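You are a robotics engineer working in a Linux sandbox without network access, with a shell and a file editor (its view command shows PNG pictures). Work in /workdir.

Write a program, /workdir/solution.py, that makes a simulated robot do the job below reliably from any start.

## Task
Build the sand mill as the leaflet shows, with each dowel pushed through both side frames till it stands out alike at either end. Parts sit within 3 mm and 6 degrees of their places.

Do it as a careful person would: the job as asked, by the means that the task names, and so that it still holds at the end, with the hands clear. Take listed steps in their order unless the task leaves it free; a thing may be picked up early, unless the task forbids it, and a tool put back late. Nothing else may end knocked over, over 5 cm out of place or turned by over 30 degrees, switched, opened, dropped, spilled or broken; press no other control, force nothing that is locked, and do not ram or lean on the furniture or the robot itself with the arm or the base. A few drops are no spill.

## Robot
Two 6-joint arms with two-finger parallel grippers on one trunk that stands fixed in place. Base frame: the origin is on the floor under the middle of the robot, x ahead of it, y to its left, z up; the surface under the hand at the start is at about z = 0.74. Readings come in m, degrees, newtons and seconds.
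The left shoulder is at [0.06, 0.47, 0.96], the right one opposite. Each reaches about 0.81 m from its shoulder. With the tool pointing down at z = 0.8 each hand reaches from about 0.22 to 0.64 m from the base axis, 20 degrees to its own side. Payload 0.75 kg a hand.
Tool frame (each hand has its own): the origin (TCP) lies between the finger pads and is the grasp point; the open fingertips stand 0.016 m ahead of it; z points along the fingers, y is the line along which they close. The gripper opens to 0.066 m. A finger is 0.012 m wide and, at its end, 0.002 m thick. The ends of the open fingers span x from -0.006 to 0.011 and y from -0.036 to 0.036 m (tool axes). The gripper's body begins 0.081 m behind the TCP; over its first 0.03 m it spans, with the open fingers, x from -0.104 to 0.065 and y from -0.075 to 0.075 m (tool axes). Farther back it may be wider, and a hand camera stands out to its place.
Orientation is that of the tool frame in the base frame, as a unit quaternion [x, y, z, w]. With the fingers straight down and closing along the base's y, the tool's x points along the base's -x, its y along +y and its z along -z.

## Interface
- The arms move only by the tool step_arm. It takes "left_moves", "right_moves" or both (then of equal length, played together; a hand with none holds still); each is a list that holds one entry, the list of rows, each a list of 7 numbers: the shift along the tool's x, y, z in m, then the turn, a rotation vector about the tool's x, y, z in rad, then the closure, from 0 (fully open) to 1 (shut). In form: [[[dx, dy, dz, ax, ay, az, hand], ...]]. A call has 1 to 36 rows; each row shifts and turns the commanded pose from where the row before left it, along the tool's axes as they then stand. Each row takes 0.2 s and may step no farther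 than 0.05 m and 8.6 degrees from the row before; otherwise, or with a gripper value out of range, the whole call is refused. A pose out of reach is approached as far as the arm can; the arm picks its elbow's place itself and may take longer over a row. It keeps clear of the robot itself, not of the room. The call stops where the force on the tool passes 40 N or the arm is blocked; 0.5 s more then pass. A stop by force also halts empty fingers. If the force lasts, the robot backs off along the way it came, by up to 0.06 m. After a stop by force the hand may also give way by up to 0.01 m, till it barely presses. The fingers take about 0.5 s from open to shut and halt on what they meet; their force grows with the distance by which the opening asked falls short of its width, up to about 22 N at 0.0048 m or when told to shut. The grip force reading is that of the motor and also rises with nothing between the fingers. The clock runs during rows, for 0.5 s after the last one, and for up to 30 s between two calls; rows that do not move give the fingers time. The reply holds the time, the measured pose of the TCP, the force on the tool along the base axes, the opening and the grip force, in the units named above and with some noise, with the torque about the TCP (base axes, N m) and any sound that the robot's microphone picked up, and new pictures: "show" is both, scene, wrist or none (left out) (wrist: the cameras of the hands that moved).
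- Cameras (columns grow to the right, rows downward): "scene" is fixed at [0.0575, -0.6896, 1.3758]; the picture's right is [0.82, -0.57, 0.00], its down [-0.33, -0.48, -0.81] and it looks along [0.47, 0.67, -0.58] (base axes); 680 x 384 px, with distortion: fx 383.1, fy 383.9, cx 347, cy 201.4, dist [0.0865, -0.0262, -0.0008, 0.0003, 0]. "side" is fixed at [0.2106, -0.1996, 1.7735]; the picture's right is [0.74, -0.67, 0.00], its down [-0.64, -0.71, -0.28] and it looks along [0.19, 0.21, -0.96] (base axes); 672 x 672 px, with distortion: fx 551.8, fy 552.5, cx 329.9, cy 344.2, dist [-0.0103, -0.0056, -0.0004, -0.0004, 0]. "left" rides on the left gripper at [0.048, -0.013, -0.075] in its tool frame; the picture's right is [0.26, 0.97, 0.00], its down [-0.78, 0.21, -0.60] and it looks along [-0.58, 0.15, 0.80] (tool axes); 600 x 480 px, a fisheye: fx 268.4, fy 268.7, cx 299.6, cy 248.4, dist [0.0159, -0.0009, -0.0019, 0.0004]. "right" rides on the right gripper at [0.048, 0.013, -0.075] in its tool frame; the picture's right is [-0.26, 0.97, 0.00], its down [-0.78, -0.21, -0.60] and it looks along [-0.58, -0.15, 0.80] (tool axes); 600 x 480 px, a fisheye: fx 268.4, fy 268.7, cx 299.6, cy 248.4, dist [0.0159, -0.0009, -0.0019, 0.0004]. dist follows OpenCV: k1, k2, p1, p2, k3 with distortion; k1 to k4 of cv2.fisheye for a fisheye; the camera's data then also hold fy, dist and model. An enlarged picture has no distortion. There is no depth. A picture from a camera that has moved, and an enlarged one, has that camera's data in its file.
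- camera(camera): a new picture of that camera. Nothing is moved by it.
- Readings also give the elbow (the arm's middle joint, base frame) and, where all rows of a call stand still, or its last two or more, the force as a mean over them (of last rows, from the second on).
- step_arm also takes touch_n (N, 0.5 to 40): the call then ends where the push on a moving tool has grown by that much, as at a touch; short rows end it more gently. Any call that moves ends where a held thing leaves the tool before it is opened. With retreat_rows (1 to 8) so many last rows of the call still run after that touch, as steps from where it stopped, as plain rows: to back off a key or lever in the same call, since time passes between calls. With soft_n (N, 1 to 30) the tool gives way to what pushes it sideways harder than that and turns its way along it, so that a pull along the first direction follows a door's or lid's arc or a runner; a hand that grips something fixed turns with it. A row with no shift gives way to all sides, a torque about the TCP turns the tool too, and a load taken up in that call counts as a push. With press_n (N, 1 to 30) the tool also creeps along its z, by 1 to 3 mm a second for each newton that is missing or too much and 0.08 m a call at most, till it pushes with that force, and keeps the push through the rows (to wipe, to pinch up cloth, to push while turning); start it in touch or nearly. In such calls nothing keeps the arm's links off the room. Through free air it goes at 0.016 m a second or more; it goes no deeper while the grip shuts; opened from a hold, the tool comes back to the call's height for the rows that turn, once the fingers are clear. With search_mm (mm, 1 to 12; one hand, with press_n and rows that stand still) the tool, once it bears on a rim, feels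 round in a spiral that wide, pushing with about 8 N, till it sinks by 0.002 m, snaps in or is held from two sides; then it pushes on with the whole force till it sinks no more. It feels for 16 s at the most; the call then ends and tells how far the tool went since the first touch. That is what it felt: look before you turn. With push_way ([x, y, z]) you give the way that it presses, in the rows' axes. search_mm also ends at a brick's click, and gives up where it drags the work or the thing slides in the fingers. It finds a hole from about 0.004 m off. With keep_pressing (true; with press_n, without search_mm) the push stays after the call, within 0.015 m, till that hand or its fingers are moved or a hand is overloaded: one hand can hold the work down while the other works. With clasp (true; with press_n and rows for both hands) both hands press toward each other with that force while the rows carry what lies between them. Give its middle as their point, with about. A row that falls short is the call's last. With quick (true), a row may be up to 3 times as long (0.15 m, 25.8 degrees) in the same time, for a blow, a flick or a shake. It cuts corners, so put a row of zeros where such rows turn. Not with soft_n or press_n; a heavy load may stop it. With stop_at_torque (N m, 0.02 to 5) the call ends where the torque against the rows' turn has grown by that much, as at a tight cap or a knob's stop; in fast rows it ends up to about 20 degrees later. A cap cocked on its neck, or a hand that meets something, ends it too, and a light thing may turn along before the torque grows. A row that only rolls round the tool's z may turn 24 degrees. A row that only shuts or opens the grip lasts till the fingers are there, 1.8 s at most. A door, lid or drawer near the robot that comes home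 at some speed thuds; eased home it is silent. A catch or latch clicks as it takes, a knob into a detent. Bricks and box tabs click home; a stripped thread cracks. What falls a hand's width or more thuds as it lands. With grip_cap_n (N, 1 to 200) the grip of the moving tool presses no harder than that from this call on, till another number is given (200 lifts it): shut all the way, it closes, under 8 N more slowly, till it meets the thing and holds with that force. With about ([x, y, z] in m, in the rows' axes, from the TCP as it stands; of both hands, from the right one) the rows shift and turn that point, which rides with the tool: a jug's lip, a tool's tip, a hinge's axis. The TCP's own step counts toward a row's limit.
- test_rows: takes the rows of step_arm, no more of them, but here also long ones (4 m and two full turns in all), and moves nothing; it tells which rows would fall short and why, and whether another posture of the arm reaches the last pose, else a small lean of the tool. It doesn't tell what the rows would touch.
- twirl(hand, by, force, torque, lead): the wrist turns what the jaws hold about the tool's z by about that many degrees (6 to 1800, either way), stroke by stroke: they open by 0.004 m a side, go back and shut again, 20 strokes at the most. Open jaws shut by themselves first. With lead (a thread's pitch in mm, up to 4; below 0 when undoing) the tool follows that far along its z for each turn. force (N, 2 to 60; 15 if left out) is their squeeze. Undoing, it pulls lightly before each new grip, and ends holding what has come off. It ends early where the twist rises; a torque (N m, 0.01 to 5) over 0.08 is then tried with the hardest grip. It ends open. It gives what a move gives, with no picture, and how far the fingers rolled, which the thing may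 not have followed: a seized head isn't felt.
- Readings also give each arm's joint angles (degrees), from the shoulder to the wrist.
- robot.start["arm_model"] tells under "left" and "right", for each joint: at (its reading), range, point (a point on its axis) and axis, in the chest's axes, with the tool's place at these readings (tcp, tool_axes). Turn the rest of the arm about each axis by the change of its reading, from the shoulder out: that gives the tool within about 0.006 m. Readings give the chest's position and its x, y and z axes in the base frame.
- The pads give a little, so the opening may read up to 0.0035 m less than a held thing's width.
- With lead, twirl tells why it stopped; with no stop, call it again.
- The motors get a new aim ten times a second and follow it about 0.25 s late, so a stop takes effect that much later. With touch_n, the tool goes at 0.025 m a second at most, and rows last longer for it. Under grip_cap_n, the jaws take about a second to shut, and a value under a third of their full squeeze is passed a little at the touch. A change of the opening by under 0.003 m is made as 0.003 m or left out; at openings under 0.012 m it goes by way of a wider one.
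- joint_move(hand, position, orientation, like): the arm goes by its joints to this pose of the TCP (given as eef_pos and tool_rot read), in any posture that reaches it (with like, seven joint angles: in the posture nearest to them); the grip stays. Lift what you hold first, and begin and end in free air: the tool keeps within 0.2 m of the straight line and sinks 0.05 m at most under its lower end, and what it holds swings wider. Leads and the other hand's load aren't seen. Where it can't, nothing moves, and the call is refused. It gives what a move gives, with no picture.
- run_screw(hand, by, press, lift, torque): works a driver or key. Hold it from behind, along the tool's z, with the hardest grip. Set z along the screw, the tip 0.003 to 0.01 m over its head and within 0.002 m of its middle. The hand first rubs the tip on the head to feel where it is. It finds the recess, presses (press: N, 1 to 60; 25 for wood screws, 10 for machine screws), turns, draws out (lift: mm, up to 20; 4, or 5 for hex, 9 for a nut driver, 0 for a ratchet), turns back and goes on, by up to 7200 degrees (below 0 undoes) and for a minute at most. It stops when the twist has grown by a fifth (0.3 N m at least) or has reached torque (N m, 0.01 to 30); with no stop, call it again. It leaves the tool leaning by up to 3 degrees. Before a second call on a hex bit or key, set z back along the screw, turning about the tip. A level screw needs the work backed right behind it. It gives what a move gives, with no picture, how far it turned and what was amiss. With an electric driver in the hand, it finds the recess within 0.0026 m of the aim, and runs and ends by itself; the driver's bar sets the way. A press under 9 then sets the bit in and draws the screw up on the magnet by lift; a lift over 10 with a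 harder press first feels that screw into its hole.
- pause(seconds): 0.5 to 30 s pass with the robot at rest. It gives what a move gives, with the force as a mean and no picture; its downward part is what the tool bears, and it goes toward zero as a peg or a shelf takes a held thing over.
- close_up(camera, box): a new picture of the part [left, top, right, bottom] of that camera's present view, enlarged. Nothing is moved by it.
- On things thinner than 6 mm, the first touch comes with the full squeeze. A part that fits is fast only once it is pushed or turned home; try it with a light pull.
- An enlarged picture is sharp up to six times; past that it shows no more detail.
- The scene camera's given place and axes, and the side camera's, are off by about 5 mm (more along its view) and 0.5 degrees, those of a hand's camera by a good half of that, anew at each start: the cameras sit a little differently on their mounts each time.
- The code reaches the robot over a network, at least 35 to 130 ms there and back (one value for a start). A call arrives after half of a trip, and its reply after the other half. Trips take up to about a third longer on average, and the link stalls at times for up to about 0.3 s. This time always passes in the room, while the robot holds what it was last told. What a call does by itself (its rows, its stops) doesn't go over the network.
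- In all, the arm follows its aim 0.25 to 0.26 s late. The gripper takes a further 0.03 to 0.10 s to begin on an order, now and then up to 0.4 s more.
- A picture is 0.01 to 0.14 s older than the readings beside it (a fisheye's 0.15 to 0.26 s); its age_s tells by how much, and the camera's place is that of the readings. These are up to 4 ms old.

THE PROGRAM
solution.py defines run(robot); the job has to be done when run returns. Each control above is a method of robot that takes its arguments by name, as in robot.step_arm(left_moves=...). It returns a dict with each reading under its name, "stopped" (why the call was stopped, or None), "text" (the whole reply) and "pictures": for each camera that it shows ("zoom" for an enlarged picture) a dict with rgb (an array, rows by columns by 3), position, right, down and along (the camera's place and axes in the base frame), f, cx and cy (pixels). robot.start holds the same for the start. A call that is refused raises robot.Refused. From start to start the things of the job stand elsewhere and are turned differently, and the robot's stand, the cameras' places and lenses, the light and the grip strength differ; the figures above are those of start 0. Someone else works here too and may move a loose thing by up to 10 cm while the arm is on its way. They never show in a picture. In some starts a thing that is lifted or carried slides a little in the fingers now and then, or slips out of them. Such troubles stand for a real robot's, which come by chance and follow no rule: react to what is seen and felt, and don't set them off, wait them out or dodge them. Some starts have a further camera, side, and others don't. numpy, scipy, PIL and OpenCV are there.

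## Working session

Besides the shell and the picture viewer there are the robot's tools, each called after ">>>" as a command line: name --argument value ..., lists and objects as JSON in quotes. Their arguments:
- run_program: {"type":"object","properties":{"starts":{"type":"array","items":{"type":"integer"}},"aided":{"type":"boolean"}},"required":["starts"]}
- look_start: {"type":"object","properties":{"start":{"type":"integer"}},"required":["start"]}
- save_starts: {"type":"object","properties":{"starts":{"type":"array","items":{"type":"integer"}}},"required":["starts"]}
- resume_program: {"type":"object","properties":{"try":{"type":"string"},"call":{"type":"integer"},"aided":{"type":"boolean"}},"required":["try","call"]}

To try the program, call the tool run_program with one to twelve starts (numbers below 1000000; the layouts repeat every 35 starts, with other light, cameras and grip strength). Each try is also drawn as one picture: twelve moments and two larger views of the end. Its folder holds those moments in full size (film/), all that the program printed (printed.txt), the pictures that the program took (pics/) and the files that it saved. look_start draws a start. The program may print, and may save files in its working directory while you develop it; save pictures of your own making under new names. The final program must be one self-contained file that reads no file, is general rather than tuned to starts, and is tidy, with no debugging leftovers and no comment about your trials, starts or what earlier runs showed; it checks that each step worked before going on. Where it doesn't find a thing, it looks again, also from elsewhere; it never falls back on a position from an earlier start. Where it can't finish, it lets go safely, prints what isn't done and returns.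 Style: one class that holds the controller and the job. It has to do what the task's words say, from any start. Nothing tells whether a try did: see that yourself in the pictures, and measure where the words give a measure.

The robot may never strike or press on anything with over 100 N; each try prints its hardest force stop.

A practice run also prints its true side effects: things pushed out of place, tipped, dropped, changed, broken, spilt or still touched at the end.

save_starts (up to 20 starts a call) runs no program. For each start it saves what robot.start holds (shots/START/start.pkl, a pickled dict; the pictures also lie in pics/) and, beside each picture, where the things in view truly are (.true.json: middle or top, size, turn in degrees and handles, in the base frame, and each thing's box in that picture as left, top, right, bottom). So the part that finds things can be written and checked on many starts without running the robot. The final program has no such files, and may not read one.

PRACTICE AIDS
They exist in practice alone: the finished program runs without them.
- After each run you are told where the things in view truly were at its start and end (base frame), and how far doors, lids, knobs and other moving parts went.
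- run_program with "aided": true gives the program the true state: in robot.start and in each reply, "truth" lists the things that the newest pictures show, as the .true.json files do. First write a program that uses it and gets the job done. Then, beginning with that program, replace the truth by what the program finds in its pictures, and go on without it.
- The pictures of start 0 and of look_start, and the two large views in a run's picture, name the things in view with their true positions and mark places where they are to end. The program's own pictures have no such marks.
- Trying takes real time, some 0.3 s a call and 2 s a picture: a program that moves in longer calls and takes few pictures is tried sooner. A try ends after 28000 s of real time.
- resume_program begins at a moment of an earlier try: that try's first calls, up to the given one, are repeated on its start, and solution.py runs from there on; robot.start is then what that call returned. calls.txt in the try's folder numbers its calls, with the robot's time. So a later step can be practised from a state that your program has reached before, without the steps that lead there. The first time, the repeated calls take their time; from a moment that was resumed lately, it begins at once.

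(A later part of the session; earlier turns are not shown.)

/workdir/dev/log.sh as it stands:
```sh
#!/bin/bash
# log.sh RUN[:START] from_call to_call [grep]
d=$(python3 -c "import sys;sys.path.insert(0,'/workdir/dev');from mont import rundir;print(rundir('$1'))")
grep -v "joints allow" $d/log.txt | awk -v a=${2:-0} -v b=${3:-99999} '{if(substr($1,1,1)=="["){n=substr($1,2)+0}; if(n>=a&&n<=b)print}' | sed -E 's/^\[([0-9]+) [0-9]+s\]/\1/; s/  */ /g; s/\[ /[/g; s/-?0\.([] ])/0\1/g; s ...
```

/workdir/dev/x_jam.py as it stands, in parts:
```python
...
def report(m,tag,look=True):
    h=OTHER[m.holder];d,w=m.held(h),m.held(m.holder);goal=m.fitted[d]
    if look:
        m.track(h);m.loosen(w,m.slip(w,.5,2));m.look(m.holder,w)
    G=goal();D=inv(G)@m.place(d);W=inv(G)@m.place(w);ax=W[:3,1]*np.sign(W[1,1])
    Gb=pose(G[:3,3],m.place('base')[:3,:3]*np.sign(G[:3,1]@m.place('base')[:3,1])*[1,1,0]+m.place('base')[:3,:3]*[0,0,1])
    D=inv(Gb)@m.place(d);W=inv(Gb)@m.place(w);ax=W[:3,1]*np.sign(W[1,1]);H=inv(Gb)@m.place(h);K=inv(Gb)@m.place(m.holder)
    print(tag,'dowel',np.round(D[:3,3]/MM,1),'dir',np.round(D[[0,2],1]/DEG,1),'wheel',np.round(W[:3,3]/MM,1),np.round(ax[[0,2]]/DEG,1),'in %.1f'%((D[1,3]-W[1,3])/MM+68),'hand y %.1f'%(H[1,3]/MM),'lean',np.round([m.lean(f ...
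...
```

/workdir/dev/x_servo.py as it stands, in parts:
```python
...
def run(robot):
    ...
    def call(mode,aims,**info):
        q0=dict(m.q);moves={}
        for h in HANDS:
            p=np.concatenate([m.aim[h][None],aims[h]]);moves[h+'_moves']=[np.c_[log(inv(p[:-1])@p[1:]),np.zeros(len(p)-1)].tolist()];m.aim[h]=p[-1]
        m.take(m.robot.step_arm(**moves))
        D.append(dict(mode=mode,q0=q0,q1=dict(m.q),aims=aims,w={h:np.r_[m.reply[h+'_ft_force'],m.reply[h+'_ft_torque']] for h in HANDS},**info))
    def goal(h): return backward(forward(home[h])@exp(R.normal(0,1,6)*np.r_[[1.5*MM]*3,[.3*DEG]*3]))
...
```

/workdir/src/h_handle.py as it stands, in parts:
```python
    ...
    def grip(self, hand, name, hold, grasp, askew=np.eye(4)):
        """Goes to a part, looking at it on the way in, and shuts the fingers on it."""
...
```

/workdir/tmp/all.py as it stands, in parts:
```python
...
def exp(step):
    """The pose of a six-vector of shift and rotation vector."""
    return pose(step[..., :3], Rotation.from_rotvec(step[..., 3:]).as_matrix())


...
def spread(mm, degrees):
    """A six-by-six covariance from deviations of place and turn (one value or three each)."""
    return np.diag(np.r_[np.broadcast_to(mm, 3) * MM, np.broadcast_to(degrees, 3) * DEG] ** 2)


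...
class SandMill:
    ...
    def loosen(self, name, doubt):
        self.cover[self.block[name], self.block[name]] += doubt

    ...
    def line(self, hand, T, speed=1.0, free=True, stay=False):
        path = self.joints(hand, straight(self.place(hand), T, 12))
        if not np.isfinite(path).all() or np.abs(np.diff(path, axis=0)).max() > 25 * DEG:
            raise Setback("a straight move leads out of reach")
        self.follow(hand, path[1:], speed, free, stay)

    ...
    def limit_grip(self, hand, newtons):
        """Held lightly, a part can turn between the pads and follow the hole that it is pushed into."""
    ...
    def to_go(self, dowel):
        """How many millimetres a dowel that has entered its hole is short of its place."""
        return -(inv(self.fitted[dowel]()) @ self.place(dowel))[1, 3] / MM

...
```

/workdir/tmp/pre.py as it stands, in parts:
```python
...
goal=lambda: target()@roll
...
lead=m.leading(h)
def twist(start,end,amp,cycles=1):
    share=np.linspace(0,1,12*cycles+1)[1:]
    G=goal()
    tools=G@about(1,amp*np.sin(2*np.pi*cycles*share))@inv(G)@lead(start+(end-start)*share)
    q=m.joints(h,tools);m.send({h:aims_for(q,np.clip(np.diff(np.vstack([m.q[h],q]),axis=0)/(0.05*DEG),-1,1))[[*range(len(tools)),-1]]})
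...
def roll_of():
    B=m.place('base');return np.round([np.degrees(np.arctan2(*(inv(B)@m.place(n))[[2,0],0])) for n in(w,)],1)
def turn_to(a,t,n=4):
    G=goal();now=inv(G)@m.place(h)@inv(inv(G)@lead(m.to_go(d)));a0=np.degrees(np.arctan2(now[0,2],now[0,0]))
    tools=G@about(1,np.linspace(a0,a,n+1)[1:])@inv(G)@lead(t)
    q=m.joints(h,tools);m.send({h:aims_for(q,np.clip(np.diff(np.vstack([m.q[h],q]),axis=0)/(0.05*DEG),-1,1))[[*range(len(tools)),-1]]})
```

>>> resume_program --try "042_start67" --call 380

```text
start 67: the program ran to its end; ended at 553 s after 31 calls; force stops 0; side effects: sand mill yellow wheel is still touched; sand mill dowel is still touched; picture: runs/049_start67/film.png
truly, at the start (base frame, m): mill base middle [0.409, -0.062, 0.749], turned -18.0 degrees; catch tray middle [0.36, 0.305, 0.753], turned -71.0 degrees; side frame middle [0.507, 0.254, 0.836], turned -95.0 degrees; side frame middle [0.454, 0.258, 0.836], turned -95.0 degrees; paddle wheel middle [0.296, 0.106, 0.768], turned 1.0 degrees; paddle wheel middle [0.35, -0.426, 0.768], turned -95.0 degrees; dowel middle [0.274, -0.222, 0.755], turned -87.0 degrees; dowel middle [0.276, -0.266, 0.755], turned -87.0 degrees; dowel middle [0.278, -0.31, 0.755], turned -87.0 degrees; dowel middle [0.28, -0.354, 0.755], turned -87.0 degrees; top deck middle [0.506, -0.259, 0.755], turned -85.0 degrees; sand hopper middle [0.26, 0.218, 0.762], turned -140.0 degrees; sand sieve middle [0.704, 0.286, 0.75], turned 80.0 degrees; wheel cradle middle [0.405, -0.27, 0.745], turned -90.0 degrees; deck rest middle [0.506, -0.259, 0.746], turned -85.0 degrees; dowel rest middle [0.277, -0.288, 0.748], turned -87.0 degrees
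truly, at the end (base frame, m): mill base middle [0.408, -0.062, 0.749], turned -18.0 degrees; catch tray middle [0.408, -0.061, 0.759], turned -17.0 degrees; side frame middle [0.401, -0.086, 0.836], turned -18.0 degrees; side frame middle [0.416, -0.038, 0.836], turned -18.0 degrees; paddle wheel middle [0.432, -0.069, 0.812], turned 163.0 degrees; paddle wheel middle [0.35, -0.426, 0.768], turned -95.0 degrees; dowel middle [0.448, -0.017, 0.812], turned 161.0 degrees; dowel middle [0.276, -0.267, 0.755], turned -87.0 degrees; dowel middle [0.278, -0.311, 0.755], turned -87.0 degrees; dowel middle [0.28, -0.355, 0.755], turned -87.0 degrees; top deck middle [0.506, -0.259, 0.755], turned -85.0 degrees; sand hopper middle [0.26, 0.218, 0.762], turned -140.0 degrees; sand sieve middle [0.704, 0.286, 0.75], turned 80.0 degrees; deck rest middle [0.506, -0.259, 0.746], turned -85.0 degrees; wheel cradle middle [0.405, -0.27, 0.745], turned -90.0 degrees; frame rack middle [0.479, 0.256, 0.749], turned -94.0 degrees
start dowel [  0.3 -54.9  -0.8] dir [-0.3  1.5] wheel [-0.5 -0.6 -0.4] [-0.7  0.1] in 13.7 hand y -105.5 lean [0.  0.1] base [406.1 -63.8 -18.1] F [ 1.6 -1.4  2.5] [-0.3 -0.2  1. ]
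start dowel [  0.3 -54.9  -0.8] dir [-0.3  1.6] wheel [-0.5 -0.6 -0.5] [-0.7  0.1] in 13.7 hand y -105.5 lean [0.  0.1] base [406.1 -63.7 -18.1] F [ 1.6 -1.4  2.5] [-0.3 -0.2  1. ]
firm dowel [  0.4 -54.7  -0.7] dir [-0.4  1.5] wheel [-0.5 -0.4 -0.6] [-0.8  0.1] in 13.7 hand y -105.4 lean [0.1 0.1] base [406.1 -63.8 -18.1] F [-2.9  0.5 -1.7] [-0.1 -1.9  0.8]
[-155.7]
turn 12 dowel [  0.3 -55.9  -0.2] dir [-0.9  0.8] wheel [-1.3 -1.5 -0.2] [-1.7  0.2] in 13.7 hand y -106.4 lean [1.2 0.2] base [406.3 -64.1 -18.3] F [-4.5  1.8 -4.1] [ 0.5 -1.7  1.2]
[-145.] -0.03 0.0
turn -12 dowel [  0.6 -53.6   0. ] dir [-0.2 -0.2] wheel [ 0.6  0.8 -0.6] [ 0.2 -0.3] in 13.7 hand y -104.0 lean [-0.6  0.1] base [405.2 -63.5 -17.9] F [3.4 0.8 1.2] [-0.8 -1.3  0.1]
[-167.7] 0.06 -0.02
turn 12 dowel [  0.4 -55.7   0.1] dir [-1.1  0.2] wheel [-1.7 -1.3 -0.7] [-1.5  0.9] in 13.6 hand y -106.2 lean [1.1 0.3] base [405.4 -63.9 -18.1] F [-5.3  1.1 -2.6] [ 1.4 -0.1 -0.3]
[-146.] -0.07 0.02
turn -12 dowel [  0.7 -53.6   0.3] dir [-0.3 -0.6] wheel [-8.4  0.8 -0.1] [-0.  -0.2] in 13.6 hand y -104.0 lean [-1.4  0.2] base [404.5 -63.1 -17.8] F [4.5 0.5 1.7] [-1.5 -1.2 -0.3]
[-151.5] 0.07 -0.01
turn 0 dowel [  0.3 -54.6   0.1] dir [-0.8 -0. ] wheel [-5.3 -0.3  0.7] [-0.6 -0.3] in 13.7 hand y -105.1 lean [0.2 0.2] base [404.7 -63.4 -17.9] F [-4.8  1.4 -3.2] [ 0.3 -1.2  0.2]
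[-147.6] -0.04 0.02
```

```bash
cd /workdir; cat > tmp/exp.py <<'E'
exec(open('/workdir/tmp/pre.py').read())
m.limit_grip(h,200);m.limit_grip(m.holder,200)
report(m,'firm');print(roll_of())
t=m.to_go(d)
for a in (12,-12,12,-12,0):
    turn_to(a,t)
    m.loosen(w,spread(.1,(.1,3,.1)))
    report(m,'turn %d'%a);print(roll_of(),np.round(np.array(m.reply[h+'_ft_torque'])@goal()[:3,1],2),np.round(np.array(m.reply[m.holder+'_ft_torque'])@goal()[:3,1],2))
m.limit_grip(h,4);m.limit_grip(m.holder,4)
for k in range(3):
    m.line(h,lead(m.to_go(d)-3.5),0.12,False)
    report(m,'push')
E
```

```text
(no output)
```

>>> resume_program --try "042_start67" --call 380

```text
start 67: the program ran to its end; ended at 563 s after 47 calls; force stops 0; side effects: sand mill yellow wheel is still touched; sand mill dowel is still touched; picture: runs/050_start67/film.png
truly, at the start (base frame, m): mill base middle [0.409, -0.062, 0.749], turned -18.0 degrees; catch tray middle [0.36, 0.305, 0.753], turned -71.0 degrees; side frame middle [0.507, 0.254, 0.836], turned -95.0 degrees; side frame middle [0.454, 0.258, 0.836], turned -95.0 degrees; paddle wheel middle [0.296, 0.106, 0.768], turned 1.0 degrees; paddle wheel middle [0.35, -0.426, 0.768], turned -95.0 degrees; dowel middle [0.274, -0.222, 0.755], turned -87.0 degrees; dowel middle [0.276, -0.266, 0.755], turned -87.0 degrees; dowel middle [0.278, -0.31, 0.755], turned -87.0 degrees; dowel middle [0.28, -0.354, 0.755], turned -87.0 degrees; top deck middle [0.506, -0.259, 0.755], turned -85.0 degrees; sand hopper middle [0.26, 0.218, 0.762], turned -140.0 degrees; sand sieve middle [0.704, 0.286, 0.75], turned 80.0 degrees; wheel cradle middle [0.405, -0.27, 0.745], turned -90.0 degrees; deck rest middle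 [0.506, -0.259, 0.746], turned -85.0 degrees; dowel rest middle [0.277, -0.288, 0.748], turned -87.0 degrees
truly, at the end (base frame, m): mill base middle [0.409, -0.062, 0.749], turned -18.0 degrees; catch tray middle [0.41, -0.062, 0.759], turned -18.0 degrees; side frame middle [0.402, -0.086, 0.836], turned -18.0 degrees; side frame middle [0.418, -0.04, 0.837], turned -18.0 degrees; paddle wheel middle [0.433, -0.069, 0.813], turned 163.0 degrees; paddle wheel middle [0.35, -0.426, 0.768], turned -95.0 degrees; dowel middle [0.448, -0.023, 0.813], turned 161.0 degrees; dowel middle [0.276, -0.267, 0.755], turned -87.0 degrees; dowel middle [0.278, -0.311, 0.755], turned -87.0 degrees; dowel middle [0.28, -0.355, 0.755], turned -87.0 degrees; top deck middle [0.506, -0.259, 0.755], turned -85.0 degrees; sand hopper middle [0.26, 0.218, 0.762], turned -140.0 degrees; sand sieve middle [0.704, 0.286, 0.75], turned 80.0 degrees; deck rest middle [0.506, -0.259, 0.746], turned -85.0 degrees; wheel cradle middle [0.405, -0.27, 0.745], turned -90.0 degrees; leaflet middle [0.695, -0.043, 0.873], turned -97.0 degrees
start dowel [  0.3 -54.9  -0.8] dir [-0.3  1.5] wheel [-0.5 -0.6 -0.4] [-0.7  0.1] in 13.7 hand y -105.5 lean [0.  0.1] base [406.1 -63.8 -18.1] F [ 1.6 -1.4  2.5] [-0.3 -0.2  1. ]
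start dowel [  0.3 -54.9  -0.7] dir [-0.3  1.6] wheel [-0.5 -0.6 -0.5] [-0.7  0.1] in 13.7 hand y -105.5 lean [0.  0.1] base [406.1 -63.7 -18.1] F [ 1.6 -1.4  2.5] [-0.3 -0.2  1. ]
firm dowel [  0.2 -54.8  -0.7] dir [-0.4  1.4] wheel [-0.6 -0.4 -0.3] [-0.7  0. ] in 13.7 hand y -105.4 lean [0.1 0.1] base [406.2 -63.8 -18.1] F [-0.4 -0.4 -0.2] [ 0.2  0.5 -0.9]
[-155.6]
turn 12 dowel [  0.3 -55.   -0.2] dir [-0.3  0.7] wheel [-0.1 -0.8 -0.3] [-0.8  0. ] in 13.7 hand y -105.7 lean [0.4 0.2] base [406.1 -64.  -18.2] F [-4.   0.7 -3.2] [-0.3  0.1 -1.5]
[-155.7] -0.07 0.05
turn -12 dowel [  0.7 -55.5   0.1] dir [-0.5 -0.3] wheel [-0.4 -0.8 -0.2] [-0.8 -0.1] in 13.3 hand y -106.0 lean [0.1 0.1] base [406.  -63.7 -18.1] F [ 2.7 -1.2  0.6] [ 0.3 -0.1 -1.1]
[-155.8] -0.0 0.01
turn 12 dowel [  0.4 -55.7  -0.2] dir [-0.4  0.5] wheel [-0.1 -1.1  0.1] [-0.8 -0. ] in 13.4 hand y -106.3 lean [0.2 0.1] base [405.8 -63.9 -18.1] F [-4.1  0.3 -3.4] [-0.5  0.4 -0.7]
[-155.8] 0.01 0.01
turn -12 dowel [  0.7 -54.9   0.2] dir [-0.6 -0.1] wheel [-0.2 -1.   0.4] [-0.7 -0.2] in 14.1 hand y -105.4 lean [0.5 0. ] base [405.9 -63.8 -18.1] F [ 3.4 -0.7  1.3] [ 0.4 -0.3  0. ]
[-155.8] 0.05 -0.0
turn 0 dowel [  0.5 -55.2   0.1] dir [-0.6  0.1] wheel [-0.3 -1.2  0.5] [-0.8 -0.2] in 14.0 hand y -105.9 lean [0.4 0.1] base [405.9 -63.9 -18.1] F [-5.1  2.3 -2.9] [-1.   0.2 -0.1]
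[-155.7] -0.02 0.04
push dowel [  0.6 -53.4  -0.3] dir [-0.8  0.9] wheel [-0.6 -1.4  0.7] [-0.9 -0. ] in 16.0 hand y -104.1 lean [-0.5  0.1] base [406.  -63.9 -18.2] F [ 3.2 -2.3  1.9] [ 0.4  1.4 -1.2]
push dowel [  0.2 -52.6  -0.3] dir [-0.5  1.2] wheel [-0.7 -1.4  0.8] [-0.9 -0. ] in 16.7 hand y -103.3 lean [-0.5  0.1] base [406.  -64.  -18.2] F [ 3.3 -1.7  2.1] [-0.4  2.  -0.9]
push dowel [ -0.3 -50.1   0.6] dir [ 0.2 -0.4] wheel [-0.4 -1.4  0.6] [-1.  0.] in 19.3 hand y -100.5 lean [-0.4  0.2] base [406.1 -64.2 -18.3] F [ 0.5 -0.8 -0.6] [-0.3  1.6 -1.3]
```

```bash
cd /workdir
cat > tmp/exp.py <<'E'
exec(open('/workdir/tmp/pre.py').read())
m.limit_grip(h,200);m.limit_grip(m.holder,200)
report(m,'firm')
for k in range(12):
    t=m.to_go(d)
    twist(t-1.5,t-5,12)
    report(m,'twist')
    if m.to_go(d)<19: break
E
```

```text
(no output)
```

>>> resume_program --try "042_start67" --call 380

```text
start 67: the program ran to its end; ended at 586 s after 57 calls; force stops 0; side effects: sand mill yellow wheel is still touched; sand mill dowel is still touched; picture: runs/051_start67/film.png
truly, at the start (base frame, m): mill base middle [0.409, -0.062, 0.749], turned -18.0 degrees; catch tray middle [0.36, 0.305, 0.753], turned -71.0 degrees; side frame middle [0.507, 0.254, 0.836], turned -95.0 degrees; side frame middle [0.454, 0.258, 0.836], turned -95.0 degrees; paddle wheel middle [0.296, 0.106, 0.768], turned 1.0 degrees; paddle wheel middle [0.35, -0.426, 0.768], turned -95.0 degrees; dowel middle [0.274, -0.222, 0.755], turned -87.0 degrees; dowel middle [0.276, -0.266, 0.755], turned -87.0 degrees; dowel middle [0.278, -0.31, 0.755], turned -87.0 degrees; dowel middle [0.28, -0.354, 0.755], turned -87.0 degrees; top deck middle [0.506,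 -0.259, 0.755], turned -85.0 degrees; sand hopper middle [0.26, 0.218, 0.762], turned -140.0 degrees; sand sieve middle [0.704, 0.286, 0.75], turned 80.0 degrees; wheel cradle middle [0.405, -0.27, 0.745], turned -90.0 degrees; deck rest middle [0.506, -0.259, 0.746], turned -85.0 degrees; dowel rest middle [0.277, -0.288, 0.748], turned -87.0 degrees
truly, at the end (base frame, m): mill base middle [0.411, -0.065, 0.749], turned -18.0 degrees; catch tray middle [0.411, -0.065, 0.759], turned -18.0 degrees; side frame middle [0.401, -0.093, 0.836], turned -18.0 degrees; side frame middle [0.418, -0.041, 0.836], turned -18.0 degrees; paddle wheel middle [0.434, -0.07, 0.813], turned 163.0 degrees; paddle wheel middle [0.35, -0.426, 0.768], turned -95.0 degrees; dowel middle [0.439, -0.056, 0.813], turned 163.0 degrees; dowel middle [0.276, -0.267, 0.755], turned -87.0 degrees; dowel middle [0.278, -0.311, 0.755], turned -87.0 degrees; dowel middle [0.28, -0.355, 0.755], turned -87.0 degrees; top deck middle [0.506, -0.259, 0.755], turned -85.0 degrees; sand hopper middle [0.26, 0.218, 0.762], turned -140.0 degrees; sand sieve middle [0.704, 0.286, 0.75], turned 80.0 degrees; deck rest middle [0.506, -0.259, 0.746], turned -85.0 degrees; wheel cradle middle [0.405, -0.27, 0.745], turned -90.0 degrees; leaflet middle [0.695, -0.043, 0.873], turned -97.0 degrees
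  1.5] wheel [-0.5 -0.6 -0.4] [-0.8  0.1] in 13.7 hand y -105.5 lean [0.  0.1] base [406.1 -63.8 -18.1] F [ 1.6 -1.4  2.5] [-0.3 -0.2  1. ]
start dowel [  0.3 -54.8  -0.8] dir [-0.3  1.6] wheel [-0.5 -0.6 -0.5] [-0.7  0.1] in 13.7 hand y -105.5 lean [-0.   0.1] base [406.1 -63.7 -18.1] F [ 1.6 -1.4  2.5] [-0.3 -0.2  1. ]
firm dowel [  0.3 -54.8  -0.7] dir [-0.4  1.5] wheel [-0.6 -0.4 -0.4] [-0.8  0.1] in 13.7 hand y -105.4 lean [0.1 0.1] base [406.2 -63.8 -18.1] F [-1.2 -0.2 -0.7] [ 0.6 -0.  -0.7]
twist dowel [  0.1 -51.7  -0.1] dir [-0.3  0.7] wheel [-0.3 -1.2 -0.2] [-0.9 -0. ] in 17.5 hand y -102.4 lean [-0.7  0.1] base [406.3 -64.  -18.2] F [-4.5  0.8 -3. ] [-0.8 -1.2  0.5]
twist dowel [  0.1 -47.1   0.2] dir [-0.5  0.2] wheel [-0.2 -1.2  0.2] [-0.9 -0.1] in 22.2 hand y -97.7 lean [-0.6  0. ] base [406.3 -63.9 -18.2] F [-5.3  0.3 -2.8] [-0.4 -1.3 -1.1]
twist dowel [ -0.1 -42.4   0. ] dir [-0.6  0.5] wheel [-0.2 -1.3  0.4] [-1.1 -0. ] in 26.8 hand y -93.0 lean [-0.5  0.1] base [406.4 -63.9 -18.2] F [-3.9  0.7 -4.1] [ 0.2  0.7 -0.1]
twist dowel [ -0.  -38.4  -0.1] dir [-0.5  0.6] wheel [-0.4 -1.2  0.5] [-1. -0.] in 30.8 hand y -88.9 lean [-0.4  0.1] base [406.2 -63.9 -18.2] F [-4.7  1.1 -2.3] [-0.5  0.3 -1. ]
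twist dowel [ -0.2 -34.3  -0.1] dir [-0.8  0.7] wheel [-0.5 -1.2  0.6] [-1. -0.] in 34.8 hand y -84.9 lean [-0.5  0.1] base [406.4 -63.8 -18.3] F [-4.3  0.3 -3.3] [-0.7 -0.4 -1.3]
twist dowel [ -0.2 -30.3   0.2] dir [-0.5  0.5] wheel [-0.1 -1.1  0.6] [-1.1  0. ] in 38.8 hand y -81.0 lean [-0.1  0.1] base [406.5 -63.9 -18.2] F [-5.1  1.7 -2.9] [ 0.3 -0.1 -0.6]
twist dowel [ -0.  -26.4   0.2] dir [-0.8  0.3] wheel [-0.2 -1.3  0.6] [-1.  0.] in 42.9 hand y -77.1 lean [-0.3  0.2] base [406.2 -63.9 -18.2] F [-3.9  1.4 -3. ] [-0.1  0.6 -0.3]
twist dowel [ -0.2 -23.4   0.2] dir [-0.9  0.5] wheel [-0.4 -2.4  0.8] [-1.  -0.1] in 46.9 hand y -74.1 lean [-0.2 -1.9] base [406.3 -63.9 -18.2] F [-4.1  0.6 -2. ] [-0.1  0.5 -0.4]
twist dowel [  0.2 -22.3   0.3] dir [-0.2  0.8] wheel [-0.4 -3.2  0.9] [-0.9 -0. ] in 48.8 hand y -73.1 lean [-0.2 -3.2] base [406.7 -64.6 -18.2] F [-4.   0.1 -2.3] [-0.3  0.7 -0.3]
twist dowel [  0.1 -21.5   0.2] dir [-0.6  0.3] wheel [ 0.  -3.8  0.7] [-0.8 -0. ] in 50.3 hand y -72.0 lean [ 0.2 -3.4] base [407.2 -65.9 -18.1] F [-4.8  0.5 -3.4] [-0.7  0.3 -1. ]
twist dowel [ -0.2 -18.7   0. ] dir [-0.2 -0. ] wheel [ 0.1 -4.   0.5] [-0.6 -0.1] in 53.3 hand y -69.2 lean [ 0.3 -3.4] base [407.3 -66.3 -18. ] F [-5.3  0.3 -3.2] [-0.7  1.  -0.4]
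```

```bash
cd /workdir
cat src/k_run.py; cat src/h_handle.py
```

```text
    def assemble(self):
        """Does the steps of the leaflet that are still to do."""
        if self.missing(*HOLDS):
            self.survey()
        if not (self.fitted or self.dowels and np.allclose(self.site, self.place("base"), atol=0.03)):
            self.empty_hands(but="base")
            self.place_base()
            back = inv(self.place("base"))
            self.frames = sorted(NAMES["frame"], key=lambda name: self.place(name)[0, 3])
            self.dowels = sorted(NAMES["dowel"], key=lambda name: norm((back @ self.place(name))[:3, 3]))
            self.first_side = np.sign((back @ self.place(self.frames[0]))[1, 3])

        def on(part, x=0, y=0, z=0):
            return lambda: self.place(part) @ shift(x, y, z)

        steps = [(self.seat, "tray", on("base", z=-12), 12, ["base"], "base"),
                 (self.seat, self.frames[0], on("base", y=25 * self.first_side), 11, ["base"], "base"),
                 (self.seat, self.frames[1], on("base", y=-25 * self.first_side), 11, ["base"], "base"),
                 (self.axle, self.dowels[0], "low axle", "yellow"),
                 (self.axle, self.dowels[1], "high axle", "red"),
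                 (self.seat, "deck", lambda: self.across_frames(0, 140), 27, self.frames, "base"),
                 (self.pin, self.dowels[2], "low pin"),
                 (self.pin, self.dowels[3], "high pin"),
                 (self.seat, "hopper", on("deck", -14, 0, -6), 12, ["deck"], "deck"),
                 (self.seat, "sieve", on("hopper", z=37), 7, ["deck", "hopper"], "hopper")]
        for step, name, *details in steps:
            if name not in self.fitted:
                step(name, *details)
        self.check_seat("hopper", "sieve")

    # ------------------------------------------------------------ setbacks

    def withdraw(self, hand):
        """Takes a hand out of a narrow place, the way that it came."""
        name = self.held(hand)
        if name in self.fitted and name in self.dowels and self.to_go(name) > 52:
            self.pull_out(hand)
        if name in self.fitted:
            return self.let_go(hand, "base", 30 if name in self.dowels else 110)
        if name is None:
            if self.closure[hand] == 1:
                self.set_opening(hand, self.opening[hand] + SLACK, 3)
            way = -self.place(hand)[:3, 2]
        elif name in self.dowels and self.gaps(hand, self.q[hand], boxes_of([(SITE, self.place("base"))])) < -0.04:
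            way = -self.place(name)[:3, 1]
        else:
            way = Z
        tools = pose(np.arange(0, 0.121, 0.01)[:, None] * way) @ self.place(hand)
        q = self.joints(hand, tools)
        reach = np.isfinite(q).all(1).cumprod().sum()
        gaps = self.gaps(hand, q[:reach], self.obstacles(hand)).clip(max=0.015)
        if gaps.argmax():
            self.line(hand, tools[gaps.argmax()], 0.15, False)

    def empty_hands(self, but=None):
        """Sets down what the hands hold: properly if that can be done, else just as it is."""
        for hand in HANDS:
            name = self.held(hand)
            try:
                if name not in (None, but):
                    self.put_aside(name, self.holder if name in WHEELS else None)
            except Setback:
                if self.dropped(hand) or self.parent[name] not in HANDS:
                    raise
                self.lay_down(self.parent[name])
                self.find(name)

    def dropped(self, hand):
        """Whether the part that a hand should hold is gone."""
        return bool(self.held(hand)) and self.opening[hand] < min(self.gripped[hand] / 3, 2)

    def recover(self, suspects, again):
        """After a setback: frees the hands, and finds out where everything is."""
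        self.aim, self.firm = dict.fromkeys(HANDS), set()
        for hand in HANDS:
            self.limit_grip(hand, 200)
        self.take(self.robot.pause(seconds=1.0))
        self.lost.update(name for name in suspects if name in self.kind and self.parent[name] not in HANDS)
        for hand in filter(self.dropped, HANDS):
            name = self.held(hand)
            self.attach(name, "base" if name in self.fitted else None)
            self.loosen(name, self.jolt(name))
            if name not in self.fitted:
                self.local[name][2, 3] = TABLE_TOP
                self.lost.add(name)
        for hand in sorted(HANDS, key=lambda hand: self.held(hand) not in self.dowels):
            self.withdraw(hand)
        for hand in HANDS:
            name = self.held(hand)
            if name in suspects:
                self.loosen(name, self.jolt(name))
                if not self.held(OTHER[hand]) and self.watch(OTHER[hand], self.place(name)[:3, 3], [name]):
                    self.look(OTHER[hand], name)
                again |= self.look(hand, name)[0] is False
        if self.fitted:
            self.jostled(2, 2)
        off, dowel = self.worst_dowel()
        if off > 23:
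            self.loosen(dowel, spread(3, 6))
            self.thread(dowel)
        self.find_lost()
        if again or off > 3 or abs(self.worst_lean()) > 2:
            self.empty_hands()
        if not self.missing(*HOLDS) and not any(map(self.held, HANDS)):
            self.review()
            self.settle()

    def find_lost(self):
        while self.lost:
            name = min(self.lost)
            self.find(name)
            self.lost.discard(name)

    def build(self):
        """Builds the mill, and takes the work up again after setbacks. True if it is done."""
        setbacks = []
        while sum(done == len(self.fitted) for done, _ in setbacks) < 8 and len(setbacks) < 25:
            try:
                if setbacks:
                    self.recover(setbacks[-1][1][1:], setbacks.count(setbacks[-1]) > 1)
                self.assemble()
                return True
            except (Setback, self.robot.Refused) as error:
                print("Setback:", error.args[0])
                say('SETBACK',error.args,[f.name for f in traceback.extract_tb(error.__traceback__)][1:])
                setbacks.append((len(self.fitted), error.args))
            except Failure as error:
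                print("Giving up:", error)
                break
        return False

    def finish(self):
        """Sets down what the hands still hold, and takes them out of the way."""
        for step in (*(partial(self.withdraw, hand) for hand in HANDS), self.empty_hands,
                     *(partial(self.step_aside, hand) for hand in HANDS)):
            try:
                step()
            except (Setback, Failure, self.robot.Refused) as error:
                print("While clearing away:", error.args[0])


def run(robot):
    mill = SandMill(robot)
    done = mill.build()
    mill.finish()
    if not done:
        parts = [name for kind in HOLDS for name in NAMES.get(kind, [kind]) if name not in ("base", *mill.fitted)]
        print("Not done:", ", ".join(parts) or "the last check of the mill")

    # ------------------------------------------------------------ handling parts

    def travel(self, hand, stops):
        for stop in stops:
            path = between(self.q[hand], stop, 16)
            narrow = self.gaps(hand, path, self.obstacles(hand)).min() < 0.7 * CLEARANCE
            self.follow(hand, path[1:], 0.5 if narrow or self.held(hand) in WHEELS else 1)

    def go(self, hand, goal, make_way=True):
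        """Moves an arm through free air to a posture. The other arm steps aside if it has to."""
        if np.allclose(goal, self.q[hand], atol=0.7 * DEG):
            return
        if not np.isfinite(goal).all():
            raise Setback(f"the {hand} arm is too short")
        stops = self.route(hand, goal, 1 if make_way else 3)
        if stops is None and make_way:
            self.step_aside(OTHER[hand], hand_shapes(hand, self.tool(hand, goal), FULL_OPENING))
            stops = self.route(hand, goal)
        if stops is None:
            raise Setback(f"the {hand} arm finds no way")
        self.travel(hand, stops)

    def step_aside(self, hand, keep_clear=()):
        """Takes an arm out of the other's way. A load stays over the table, on the arm's own side."""
        if hand in self.firm:
            return
        if not self.held(hand):
            return self.go(hand, PARKED[hand], False)
        places = self.dice.uniform((0.25, 0.15, 0.82), (0.55, 0.55, 1.05), (600, 3)) * [1, SIDE[hand], 1]
        q = self.joints(hand, pose(places, spin(2, self.dice.normal(0, 0.6, 600)) @ self.place(hand)[:3, :3]))
        q = q[np.isfinite(strain(q))]
        gap = self.gaps(hand, q, self.obstacles(hand, more=keep_clear))
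        cost = strain(q) + self.load_risk(hand, q) + 0.5 * np.abs(q - self.q[hand]).max(1) - 50 * gap
        cost -= 8 * SIDE[hand] * self.tool(hand, q)[:, 1, 3]
        self.go(hand, q[cost.argmin()], False)

    def clear_for(self, hand, tools, opening):
        """Has the other arm step aside if it is near these poses of the tool."""
        other = OTHER[hand]
        if self.gaps(hand, self.joints(hand, tools), boxes_of(self.arm_shapes(other)), opening).min() < 1.5 * CLEARANCE:
            self.step_aside(other, [shape for tool in tools for shape in hand_shapes(hand, tool, FULL_OPENING)])

    def watch(self, hand, focus, names, keep_clear=()):
        """Brings a hand to where it sees these parts well. False if it finds no such place."""
        if self.closure[hand] and not self.held(hand):
            self.set_opening(hand, FULL_OPENING)
        for k, q in enumerate(self.viewpoints(hand, focus, names, keep_clear)[:5]):
            stops = [] if np.allclose(q, self.q[hand], atol=0.7 * DEG) else self.route(hand, q, 1 + k // 2)
            if stops is not None:
                self.travel(hand, stops)
                return True
        return False

    def grip(self, hand, name, hold, grasp, askew=np.eye(4)):
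        """Goes to a part, looking at it on the way in, and shuts the fingers on it."""
        width = HOLDS[self.kind[name]]["width"][hold]
        opening = min(width + SLACK, FULL_OPENING)
        back = self.joints(hand, self.place(name) @ grasp @ shift(z=-60))
        wide = self.gaps(hand, back, self.obstacles(hand), FULL_OPENING) > 8 * MM
        self.set_opening(hand, FULL_OPENING if wide else opening)
        self.go(hand, back, self.parent[name] not in HANDS)
        if not self.look(hand, name, close=True)[0]:
            raise Setback(f"the {name} isn't where it was", name)
        self.set_opening(hand, opening)
        self.line(hand, self.place(name) @ grasp @ shift(z=-20), 0.5)
        if self.look(hand, name)[0] is False:
            raise Setback(f"the {name} isn't where it was", name)
        self.trim(hand, self.place(name) @ grasp, 1.5)
        self.set_opening(hand, 0, 4)
        if not width - 5 < self.opening[hand] < width + 7:
            raise Setback(f"the fingers missed the {name}", name)
        self.attach(name, hand)
        self.hold[hand], self.gripped[hand] = hold, self.opening[hand]
        square = grasp @ inv(askew)
        self.local[name] = exp(log(self.local[name] @ square) * [1, 0, 1, 0, 1, 0]) @ inv(square)
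        self.loosen(name, spread(1, 1.5))
        if name in self.dowels and grasp[1, 3] > 0:
            self.turn_round(name)

    def check_hold(self, hand, mm=1.0, degrees=1.5):
        """Measures anew how the part lies in the fingers."""
        name = self.held(hand)
        self.loosen(name, self.slip(name, mm, degrees))
        if self.look(hand, name)[0] is False:
            raise Setback(f"the {name} has slipped", name)

    def pick(self, hand, name, hold, grasp, askew):
        self.clear_for(hand, self.place(name) @ grasp @ shift(z=[0, -60]), FULL_OPENING)
        self.grip(hand, name, hold, grasp, askew)
        height = self.place(name)[2, 3] + LIFT
        for _ in range(2):
            if self.place(name)[2, 3] < height - 7 * MM:
                self.line(hand, pose((height - self.place(name)[2, 3]) * Z) @ self.place(hand), 0.2, False)
                self.check_hold(hand, 2, 3)

    def draw_back(self, hand, length):
        """Draws the tool straight back by so many millimetres, or as far as the arm can."""
        tools = self.place(hand) @ shift(z=-np.linspace(0, length, 12))
        q = self.joints(hand, tools)
        reach = np.cumprod(np.abs(np.diff(q, axis=0)).max(1) < 15 * DEG).sum()
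        self.line(hand, tools[reach], 0.4)

    def let_go(self, hand, parent, back=50, steady=None):
        """Opens the fingers and draws them back. Loose between them, a part is first steadied at that pose."""
        name, width = self.held(hand), self.opening[hand] + 1
        tool = None if steady is None else self.bring(hand, steady)
        self.attach(name, parent)
        if steady is not None:
            self.set_opening(hand, width + 3.5)
            self.trim(hand, pose(2 * MM * Z) @ tool, 1.0, 0.1)
            self.local[name] = inv(self.place(parent)) @ steady
        self.set_opening(hand, width + SLACK, 3)
        self.draw_back(hand, back)
        self.loosen(name, spread(0.7, 1))

    def hand_over(self, giver, value):
        """Passes a part to the other hand, in the air over the table."""
        name, taker = self.held(giver), OTHER[giver]
        kind, boxes = self.kind[name], self.obstacles(but=[name])
        cost = self.passes(kind, giver, inv(self.local[name]), self.opening[giver] + 1, value[taker])
        best = np.argsort(cost, None)[:min(24, np.isfinite(cost).sum())]
        turns, takes = np.unravel_index(best, cost.shape)
        grasps = symmetries(kind, 15)[turns] @ HOLDS[kind]["tool"][takes]
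        places = pose(self.dice.uniform((0.26, -0.25, 0.8), (0.55, 0.25, 1.1), (12000, 3)),
                      Rotation.random(12000, self.dice).as_matrix())
        giving = self.joints(giver, places @ inv(self.local[name]) @ shift(z=[[0], [-50]]))
        ease = strain(giving).mean(0) + 0.3 * np.nan_to_num(np.abs(giving[0] - self.q[giver]).max(1))
        some = np.argsort(ease)[:min(2000, np.isfinite(ease).sum())]
        places, giving = places[some], giving[:, some]
        taking = self.joints(taker, places[:, None] @ grasps @ shift(z=[[[0]], [[-60]]]))
        total = (ease[some] + 0.8 * self.load_risk(giver, giving[0]))[:, None] + strain(taking).mean(0) + cost.ravel()[best]
        total += 0.2 * np.nan_to_num(np.abs(taking[0] - PARKED[taker]).max(-1))
        total += np.where(np.abs(taking[0] - taking[1]).max(-1) < 30 * DEG, 0, np.inf)
        order = np.argsort(total, None)[:min(3000, np.isfinite(total).sum())]
        for first in range(0, len(order), 100):
            k, g = np.unravel_index(order[first:first + 100], total.shape)
            gap = np.minimum(self.gaps(giver, giving[:, k], boxes), self.gaps(taker, taking[:, k, g], boxes, FULL_OPENING))
            clear = np.flatnonzero(gap.min(0) > 1.3 * CLEARANCE)
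            if len(clear):
                k, g = k[clear[0]], g[clear[0]]
                break
        else:
            raise Setback(f"the {name} can't be passed on")
        self.clear_for(giver, self.tool(giver, giving[:, k]), None)
        self.go(giver, giving[0, k])
        self.check_hold(giver)
        self.grip(taker, name, takes[g], grasps[g])
        self.set_opening(giver, self.opening[giver] + SLACK + 1, 3)
        self.draw_back(giver, 50)
        self.check_hold(taker, 2, 4)

    def fetch(self, name, value):
        """Gets a part into a hand in one of the holds that are worth most. Gives the hand."""
        kind, free = self.kind[name], [hand for hand in HANDS if self.held(hand) in (None, name)]
        ahead = self.with_passes(kind, value, 2 * (len(free) - 1))
        if self.parent[name] not in HANDS:
            cost, hand, *grasp = self.best_grasp(name, ahead, free)
            if np.isinf(cost) and len(free) < 2:
                self.empty_hands()
                return self.fetch(name, value)
            if np.isinf(cost):
                raise Setback(f"the {name} is out of reach", name)
            self.pick(hand, name, *grasp)
        for rounds in (1, 0) if len(free) == 2 else ():
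            hand = self.parent[name]
            if self.hold[hand] is None or value[hand][self.hold[hand]] > ahead[hand][self.hold[hand]]:
                ahead = self.with_passes(kind, value, rounds)
                self.hand_over(hand, ahead)
        return self.parent[name]

    def move(self, name, spots, costs=0):
        """Sets a part down on the table, at the handiest of these poses."""
        hand = self.fetch(name, self.worth(name, spots, LIFT * Z, extra=costs))
        goals = spots[:, None] @ symmetries(self.kind[name])
        cost = self.efforts(hand, self.bring(hand, goals), self.opening[hand] + 1, np.reshape(costs, (-1, 1)),
                            self.obstacles(but=[name]), LIFT * Z)
        if np.isinf(cost.min()):
            self.hold[hand] = None
            raise Setback(f"there is no room to set the {name} down")
        goal = goals[np.unravel_index(cost.argmin(), cost.shape)]
        tools = self.bring(hand, shift(z=[0, 35]) @ goal)
        self.clear_for(hand, tools, None)
        self.go(hand, self.joints(hand, tools[1]))
        self.check_hold(hand)
        self.line(hand, self.bring(hand, shift(z=7) @ goal), 0.3)
        self.line(hand, self.bring(hand, shift(z=-1) @ goal), 0.1, False)
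        self.let_go(hand, None)
        self.ground(name, 12)
        self.loosen(name, self.jolt(name) / 4)
        if self.look(hand, name, close=True)[0] is False:
            raise Setback(f"the {name} didn't stay where it was put", name)

    def put_aside(self, name, taker=None):
        """Sets a part down in a free place that the work doesn't need; for a taker, where that hand can pick it up."""
        kind = self.kind[name]
        rest, turn, _ = RESTING[kind][kind in ("frame", "deck", "dowel")]
        x, y, turns = np.meshgrid(np.arange(240, 640, 25), np.arange(-500, 501, 25), np.arange(0, 2 * turn + 1, 30)[:-1 if turn else 1])
        spots = shift(x.ravel(), y.ravel(), TABLE_TOP / MM) @ about(2, turns.ravel()) @ rest
        points = apply(spots, SHAPES[kind]["points"])
        gap = box_gaps(points, boxes_of(self.things([name]) + self.reserved)).min(1)
        costs = 3 * np.maximum(1 - gap / 0.07, 0) ** 2 + 2 * norm(spots[:, :2, 3] - self.place(name)[:2, 3])
        costs[(gap < 0.02) | ~within(self.table, points, 0.04).all(1)] = np.inf
        tools = spots[:, None] @ symmetries(kind, 30) @ HOLDS[kind]["tool"][0]
        costs += np.min([strain(self.joints(hand, tools)) - 2 * tools[..., 2, 2] + 2 for hand in ([taker] if taker else HANDS)], (0, 2))
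        some = np.argsort(costs)[:min(600, np.isfinite(costs).sum()):6]
        if taker:
            costs[some] += self.efforts(taker, tools[some], HOLDS[kind]["width"][0], 0, self.obstacles(but=[name]), LIFT * Z).min(1)
        self.move(name, spots[some], costs[some])

    def lay_down(self, hand):
        """Lets go of a load just above a free part of the table, whichever way it lies in the fingers."""
        name, count = self.held(hand), 3000
        tools = pointing(*self.dice.uniform((-180, 0, -180), (180, 90, 180), (count, 3)).T)
        points = apply(tools @ self.local[name], SHAPES[self.kind[name]]["points"])
        places = np.c_[self.dice.uniform((0.25, -0.5), (0.6, 0.5), (count, 2)), TABLE_TOP + 6 * MM - points[..., 2].min(1)]
        tools = pose(places) @ tools
        q = self.joints(hand, shift(z=[[0], [40]]) @ tools)
        some = np.flatnonzero(np.isfinite(strain(q)).all(0))
        gap = box_gaps(points[some] + places[some, None], boxes_of(self.things([name]) + self.reserved)).min(1)
        cost = strain(q[0, some]) + self.load_risk(hand, q[0, some]) + 20 * places[some, 2] - 60 * gap
        cost[self.gaps(hand, q[0, some], self.obstacles(hand, [name]), self.opening[hand] + SLACK) < 8 * MM] += 100
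        self.go(hand, q[1, some[cost.argmin()]])
        self.line(hand, tools[some[cost.argmin()]], 0.2, False)
        self.let_go(hand, None)
```

```bash
cd /workdir; W=200 dev/log.sh 042:64 395 430 | grep -v " m[0-9]* p" | head -24; echo; W=200 dev/log.sh 042:68 640 690 | grep -v " m[0-9]* p" | head -30; cat src/g_plan.py | sed -n 1,110p
```

```text
399 trim right [-0.6 -2.6 -18.6 0.2 -0.1 0.2] -> [0.6 -0.5 0.7 0 0 0 ]
399 creep left [-0.43 0.6 -0.73]
400 -> right tcp [348.67 -174.66 843.84] open 8.5 F [-0.1, -0.2, -0.6] grip 32.4
402 check_hold right 2 4
404 short right [-7.56 5.42 -4.63] [39.6 35.01 111.91 97.42 41.66 46.11]
404 creep left [6.45 4.55 2.66]
405 SAVED 405_axle
405 SETBACK ('it found no way there; nothing moved',) ['assemble', 'g', 'g', 'axle', 'g', 'take_up', 'g', 'go', 'travel', 'follow', 'follow', 'send', 'send', 'anchor', 'g', 'call', '_answer']
405 recover False
405 limit_grip left 200
405 -> left tcp [317.2 -88.08 872.04] open 23.8 F [0.5, 3.2, 1.0] grip 1.5
405 limit_grip right 200
405 -> right tcp [349.83 -62.69 810.65] open 8.5 F [-2.3, -6.0, 0.1] grip 32.9
406 withdraw right
406 withdraw left
407 SAVED 407_recover
407 SETBACK ('it found no way there; nothing moved',) ['g', 'g', 'recover', 'g', 'withdraw', 'line', 'follow', 'send', 'send', 'anchor', 'g', 'call', '_answer']
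407 recover True
407 limit_grip left 200
407 -> left tcp [317.11 -88.4 872.52] open 23.8 F [-0.6, 1.7, 1.9] grip 0.6
407 limit_grip right 200
407 -> right tcp [349.41 -61.95 810.58] open 8.5 F [-1.9, -5.0, 0.6] grip 33.1
408 withdraw right
408 withdraw left

640 SAVED 640_recover
640 SETBACK ('it found no way there; nothing moved',) ['g', 'g', 'recover', 'g', 'withdraw', 'line', 'follow', 'send', 'send', 'anchor', 'g', 'call', '_answer']
640 recover True
640 limit_grip left 200
640 -> left tcp [288.52 -129.34 915.04] open 23.0 F [-1.7, 3.9, 3.0] grip 0.2
640 limit_grip right 200
640 -> right tcp [342.26 -96.12 851.06] open 8.6 F [4.3, -4.9, -5.3] grip 32.8
641 withdraw right
642 SAVED 642_recover
642 SETBACK ('it found no way there; nothing moved',) ['g', 'g', 'recover', 'g', 'withdraw', 'line', 'follow', 'send', 'send', 'anchor', 'g', 'call', '_answer']
642 recover True
642 limit_grip left 200
642 -> left tcp [288.46 -129.17 915.06] open 23.0 F [-3.0, 3.4, 1.4] grip 0.1
642 limit_grip right 200
642 -> right tcp [341.91 -95.93 851.16] open 8.6 F [3.1, -5.6, -5.0] grip 33.2
643 withdraw right
644 SAVED 644_recover
644 SETBACK ('it found no way there; nothing moved',) ['g', 'g', 'recover', 'g', 'withdraw', 'line', 'follow', 'send', 'send', 'anchor', 'g', 'call', '_answer']
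644 recover True
644 limit_grip left 200
644 -> left tcp [288.59 -129.17 915.14] open 23.0 F [-1.6, 2.7, 2.4] grip 0.0
644 limit_grip right 200
644 -> right tcp [341.56 -95.78 851.48] open 8.6 F [4.9, -5.5, -4.6] grip 32.9
645 withdraw right
646 SAVED 646_recover
646 SETBACK ('it found no way there; nothing moved',) ['g', 'g', 'recover', 'g', 'withdraw', 'line', 'follow', 'send', 'send', 'anchor', 'g', 'call', '_answer']
646 recover True
646 limit_grip left 200
646 -> left tcp [288.59 -129.17 915.23] open 23.0 F [-2.4, 4.5, 3.7] grip 0.1
646 limit_grip right 200

    # ------------------------------------------------------------ finding room

    def things(self, but=(), held_by=None):
        """The shapes of all that stands on the table, and of what that hand holds."""
        return [(SHAPES[kind], self.place(name)) for name, kind in self.kind.items()
                if name not in but and (self.parent[name] not in HANDS or self.parent[name] == held_by)]

    def surroundings(self, hand=None, but=()):
        """The shapes of the furniture and the things, and, for a hand, of the other arm and its load.
        Before the table has been looked over, all is taken to be filled up to a height."""
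        shapes = [(FURNITURE, np.eye(4)), *self.things(but, OTHER.get(hand))]
        return shapes + ([(UNKNOWN, shift(z=self.unknown)), *self.arm_shapes(OTHER[hand])] if hand else [])

    def obstacles(self, hand=None, but=(), more=()):
        return boxes_of([*self.surroundings(hand, but), *more])

    def gaps(self, hand, q, boxes, opening=None):
        """For each posture, how near the arm comes to the boxes: as it is now, or empty and opened so far."""
        balls, load = hand_balls(hand, self.opening[hand] if opening is None else opening), self.held(hand)
        if load and opening is None:
            points = apply(self.local[load], SHAPES[self.kind[load]]["points"])
            balls = np.vstack([balls, np.c_[points, np.zeros(len(points))]])
        _, elbow, wrist, T = chain(q + self.offsets[hand])
        forearm = elbow[..., None, :] + np.linspace(0, 0.85, 6)[:, None] * (wrist - elbow)[..., None, :]
        points = apply(self.place(hand + " stand"), np.concatenate([apply(T, balls[:, :3]), forearm], -2))
        return (box_gaps(points, boxes) - np.r_[balls[:, 3], [0.04] * 6]).min(-1)

    def load_risk(self, hand, q):
        """What it would cost if a load slipped in these postures: from high up, by the table's edge, or onto the mill."""
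        name = self.held(hand)
        if name is None:
            return np.zeros(q.shape[:-1])
        points = apply(self.tool(hand, q) @ self.local[name], SHAPES[self.kind[name]]["points"].mean(0))
        edge = (points[..., :2] @ self.table[:, :2].T + self.table[:, 2]).max(-1)
        risk = 4 * np.clip(1 + edge / 0.1, 0, 2) ** 2 + np.maximum(points[..., 2] - TABLE_TOP, 0) * (20 if name in WHEELS else 8)
        if self.fitted:
            beside = (np.abs(apply(inv(self.place("base")), points)[..., :2]) - [0.1, 0.055]).max(-1)
            risk += 3 * np.clip(1 - beside / 0.05, 0, 1)
        return risk

    def waypoints(self, hand, ends, count):
        """Postures that a way between two might lead by: near either one, or somewhere between them."""
        tools = self.tool(hand, ends)
        up, back = np.array([(25, 0), (50, 0), (90, 0), (150, 0), (0, 50), (50, 70)]).T[..., None]
        near = (shift(z=up) @ tools @ shift(z=-back)).reshape(-1, 4, 4)
        share = np.clip(self.dice.uniform(-0.4, 1.4, (2, count, 1)), 0, 1)
        mixed = ends[0] + share[0] * (ends[1] - ends[0])
        mixed += self.dice.normal(0, 1, (count, 6)) * self.dice.uniform(0, 1, (count, 1)) * [20, 10, 15, 15, 15, 30] * DEG
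        places = tools[0, :3, 3] + share[1] * (tools[1] - tools[0])[:3, 3] + self.dice.normal(0, 0.06, (count, 3)) * [1, 1, 0]
        places[:, 2] += self.dice.uniform(0, 0.25, count)
        turned = pose(places, self.tool(hand, mixed)[:, :3, :3])
        mixed[:, 1] -= self.dice.uniform(5, 50, count) * DEG
        nodes = np.vstack([self.joints(hand, np.concatenate([near, turned])), mixed[:count // 2], PARKED[hand]])
        return nodes[np.isfinite(strain(nodes))]

    def route(self, hand, goal, rounds=3):
        """Postures to go by, so that the arm keeps its distance all the way; None if none are found.
        Close to either end it may be about as near to a thing as it is there."""
        ends, groups = np.array([self.q[hand], goal]), {}
        for shape in self.surroundings(hand):
            room = self.gaps(hand, ends, boxes_of([shape])).clip(max=CLEARANCE + 2 * MM)
            groups.setdefault(tuple(room // (4 * MM)), []).append(shape)
        tools, groups = self.tool(hand, ends), [(boxes, self.gaps(hand, ends, boxes)) for boxes in map(boxes_of, groups.values())]

        def clear(q):
            apart = norm((self.tool(hand, q)[:, None] - tools)[..., :3, :] @ [0.05, 0.05, 0.05, 1])
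            return np.all([*(self.gaps(hand, q, boxes) > (room - give + slope * apart).min(1).clip(max=clearance)
                             for boxes, room in groups),
                           self.load_risk(hand, q) < self.load_risk(hand, ends).max() + daring,
                           wrist_reach(q) > min(wrist_reach(ends).min(), 0.07) - 0.01], 0)

        for count, give, slope, clearance, daring in ROUTE_ROUNDS[:rounds]:
            nodes = self.waypoints(hand, ends, count)
            nodes = np.vstack([ends, nodes[clear(nodes)]])
            lengths, middles = (np.abs(nodes - nodes[:, None]) * [3, 3, 2, 1, 1, 1]).max(-1) + 0.5, (nodes + nodes[:, None]) / 2
            risk, centres = self.load_risk(hand, middles), forward(middles)[..., :3, 3]
            costs = lengths * (1 + risk + (risk.diagonal() + risk.diagonal()[:, None]) / 2)
            places = centres.diagonal().T
            samples, checked = np.float32([centres, (centres + places) / 2, (centres + places[:, None]) / 2]), set()
            for _ in range(count):
                distances, before = dijkstra(costs, indices=1, return_predecessors=True)
                if np.isinf(distances[0]):
                    break
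                stops = [0]
                while stops[-1] != 1:
                    stops.append(before[stops[-1]])
                legs = {*zip(stops, stops[1:])}
                for a, b in legs - checked:
                    path = between(nodes[a], nodes[b], int(lengths[a, b] * 12))
                    blocked = path[~clear(path)]
                    if len(blocked):
                        # Other legs that lead past the same place are likely to be blocked too.
                        near = norm(samples - np.float32(forward(blocked[len(blocked) // 2])[:3, 3])).min(0)
                        costs *= 1 + 0.5 * np.exp(-(near / 0.05) ** 2)
                        costs[a, b] = costs[b, a] = np.inf
                    else:
                        checked.add((a, b))
                if legs <= checked:
                    return nodes[stops[1:]]
        return None

    def efforts(self, hand, tools, widths, extra, boxes, away):
        """The cost of working at each tool pose: with open fingers from behind, and laden along `away`."""
        backs = tools @ shift(z=-np.array([0, 20, 60]).reshape((3,) + (1,) * (tools.ndim - 2)))
        q = self.joints(hand, np.concatenate([backs, (pose(backing(tools, away)) @ tools)[None]]))
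        cost = strain(q).mean(0) + extra + 0.6 * (1 + tools[..., 2, 2])
        cost[~(np.abs(q - q[0]).max((0, -1)) < 40 * DEG) | (backs[2, ..., 2, 3] < TABLE_TOP + 0.02)] = np.inf
        cost[cost > np.sort(cost, None)[:1500][-1]] = np.inf
        widths = np.broadcast_to(widths, cost.shape)
```

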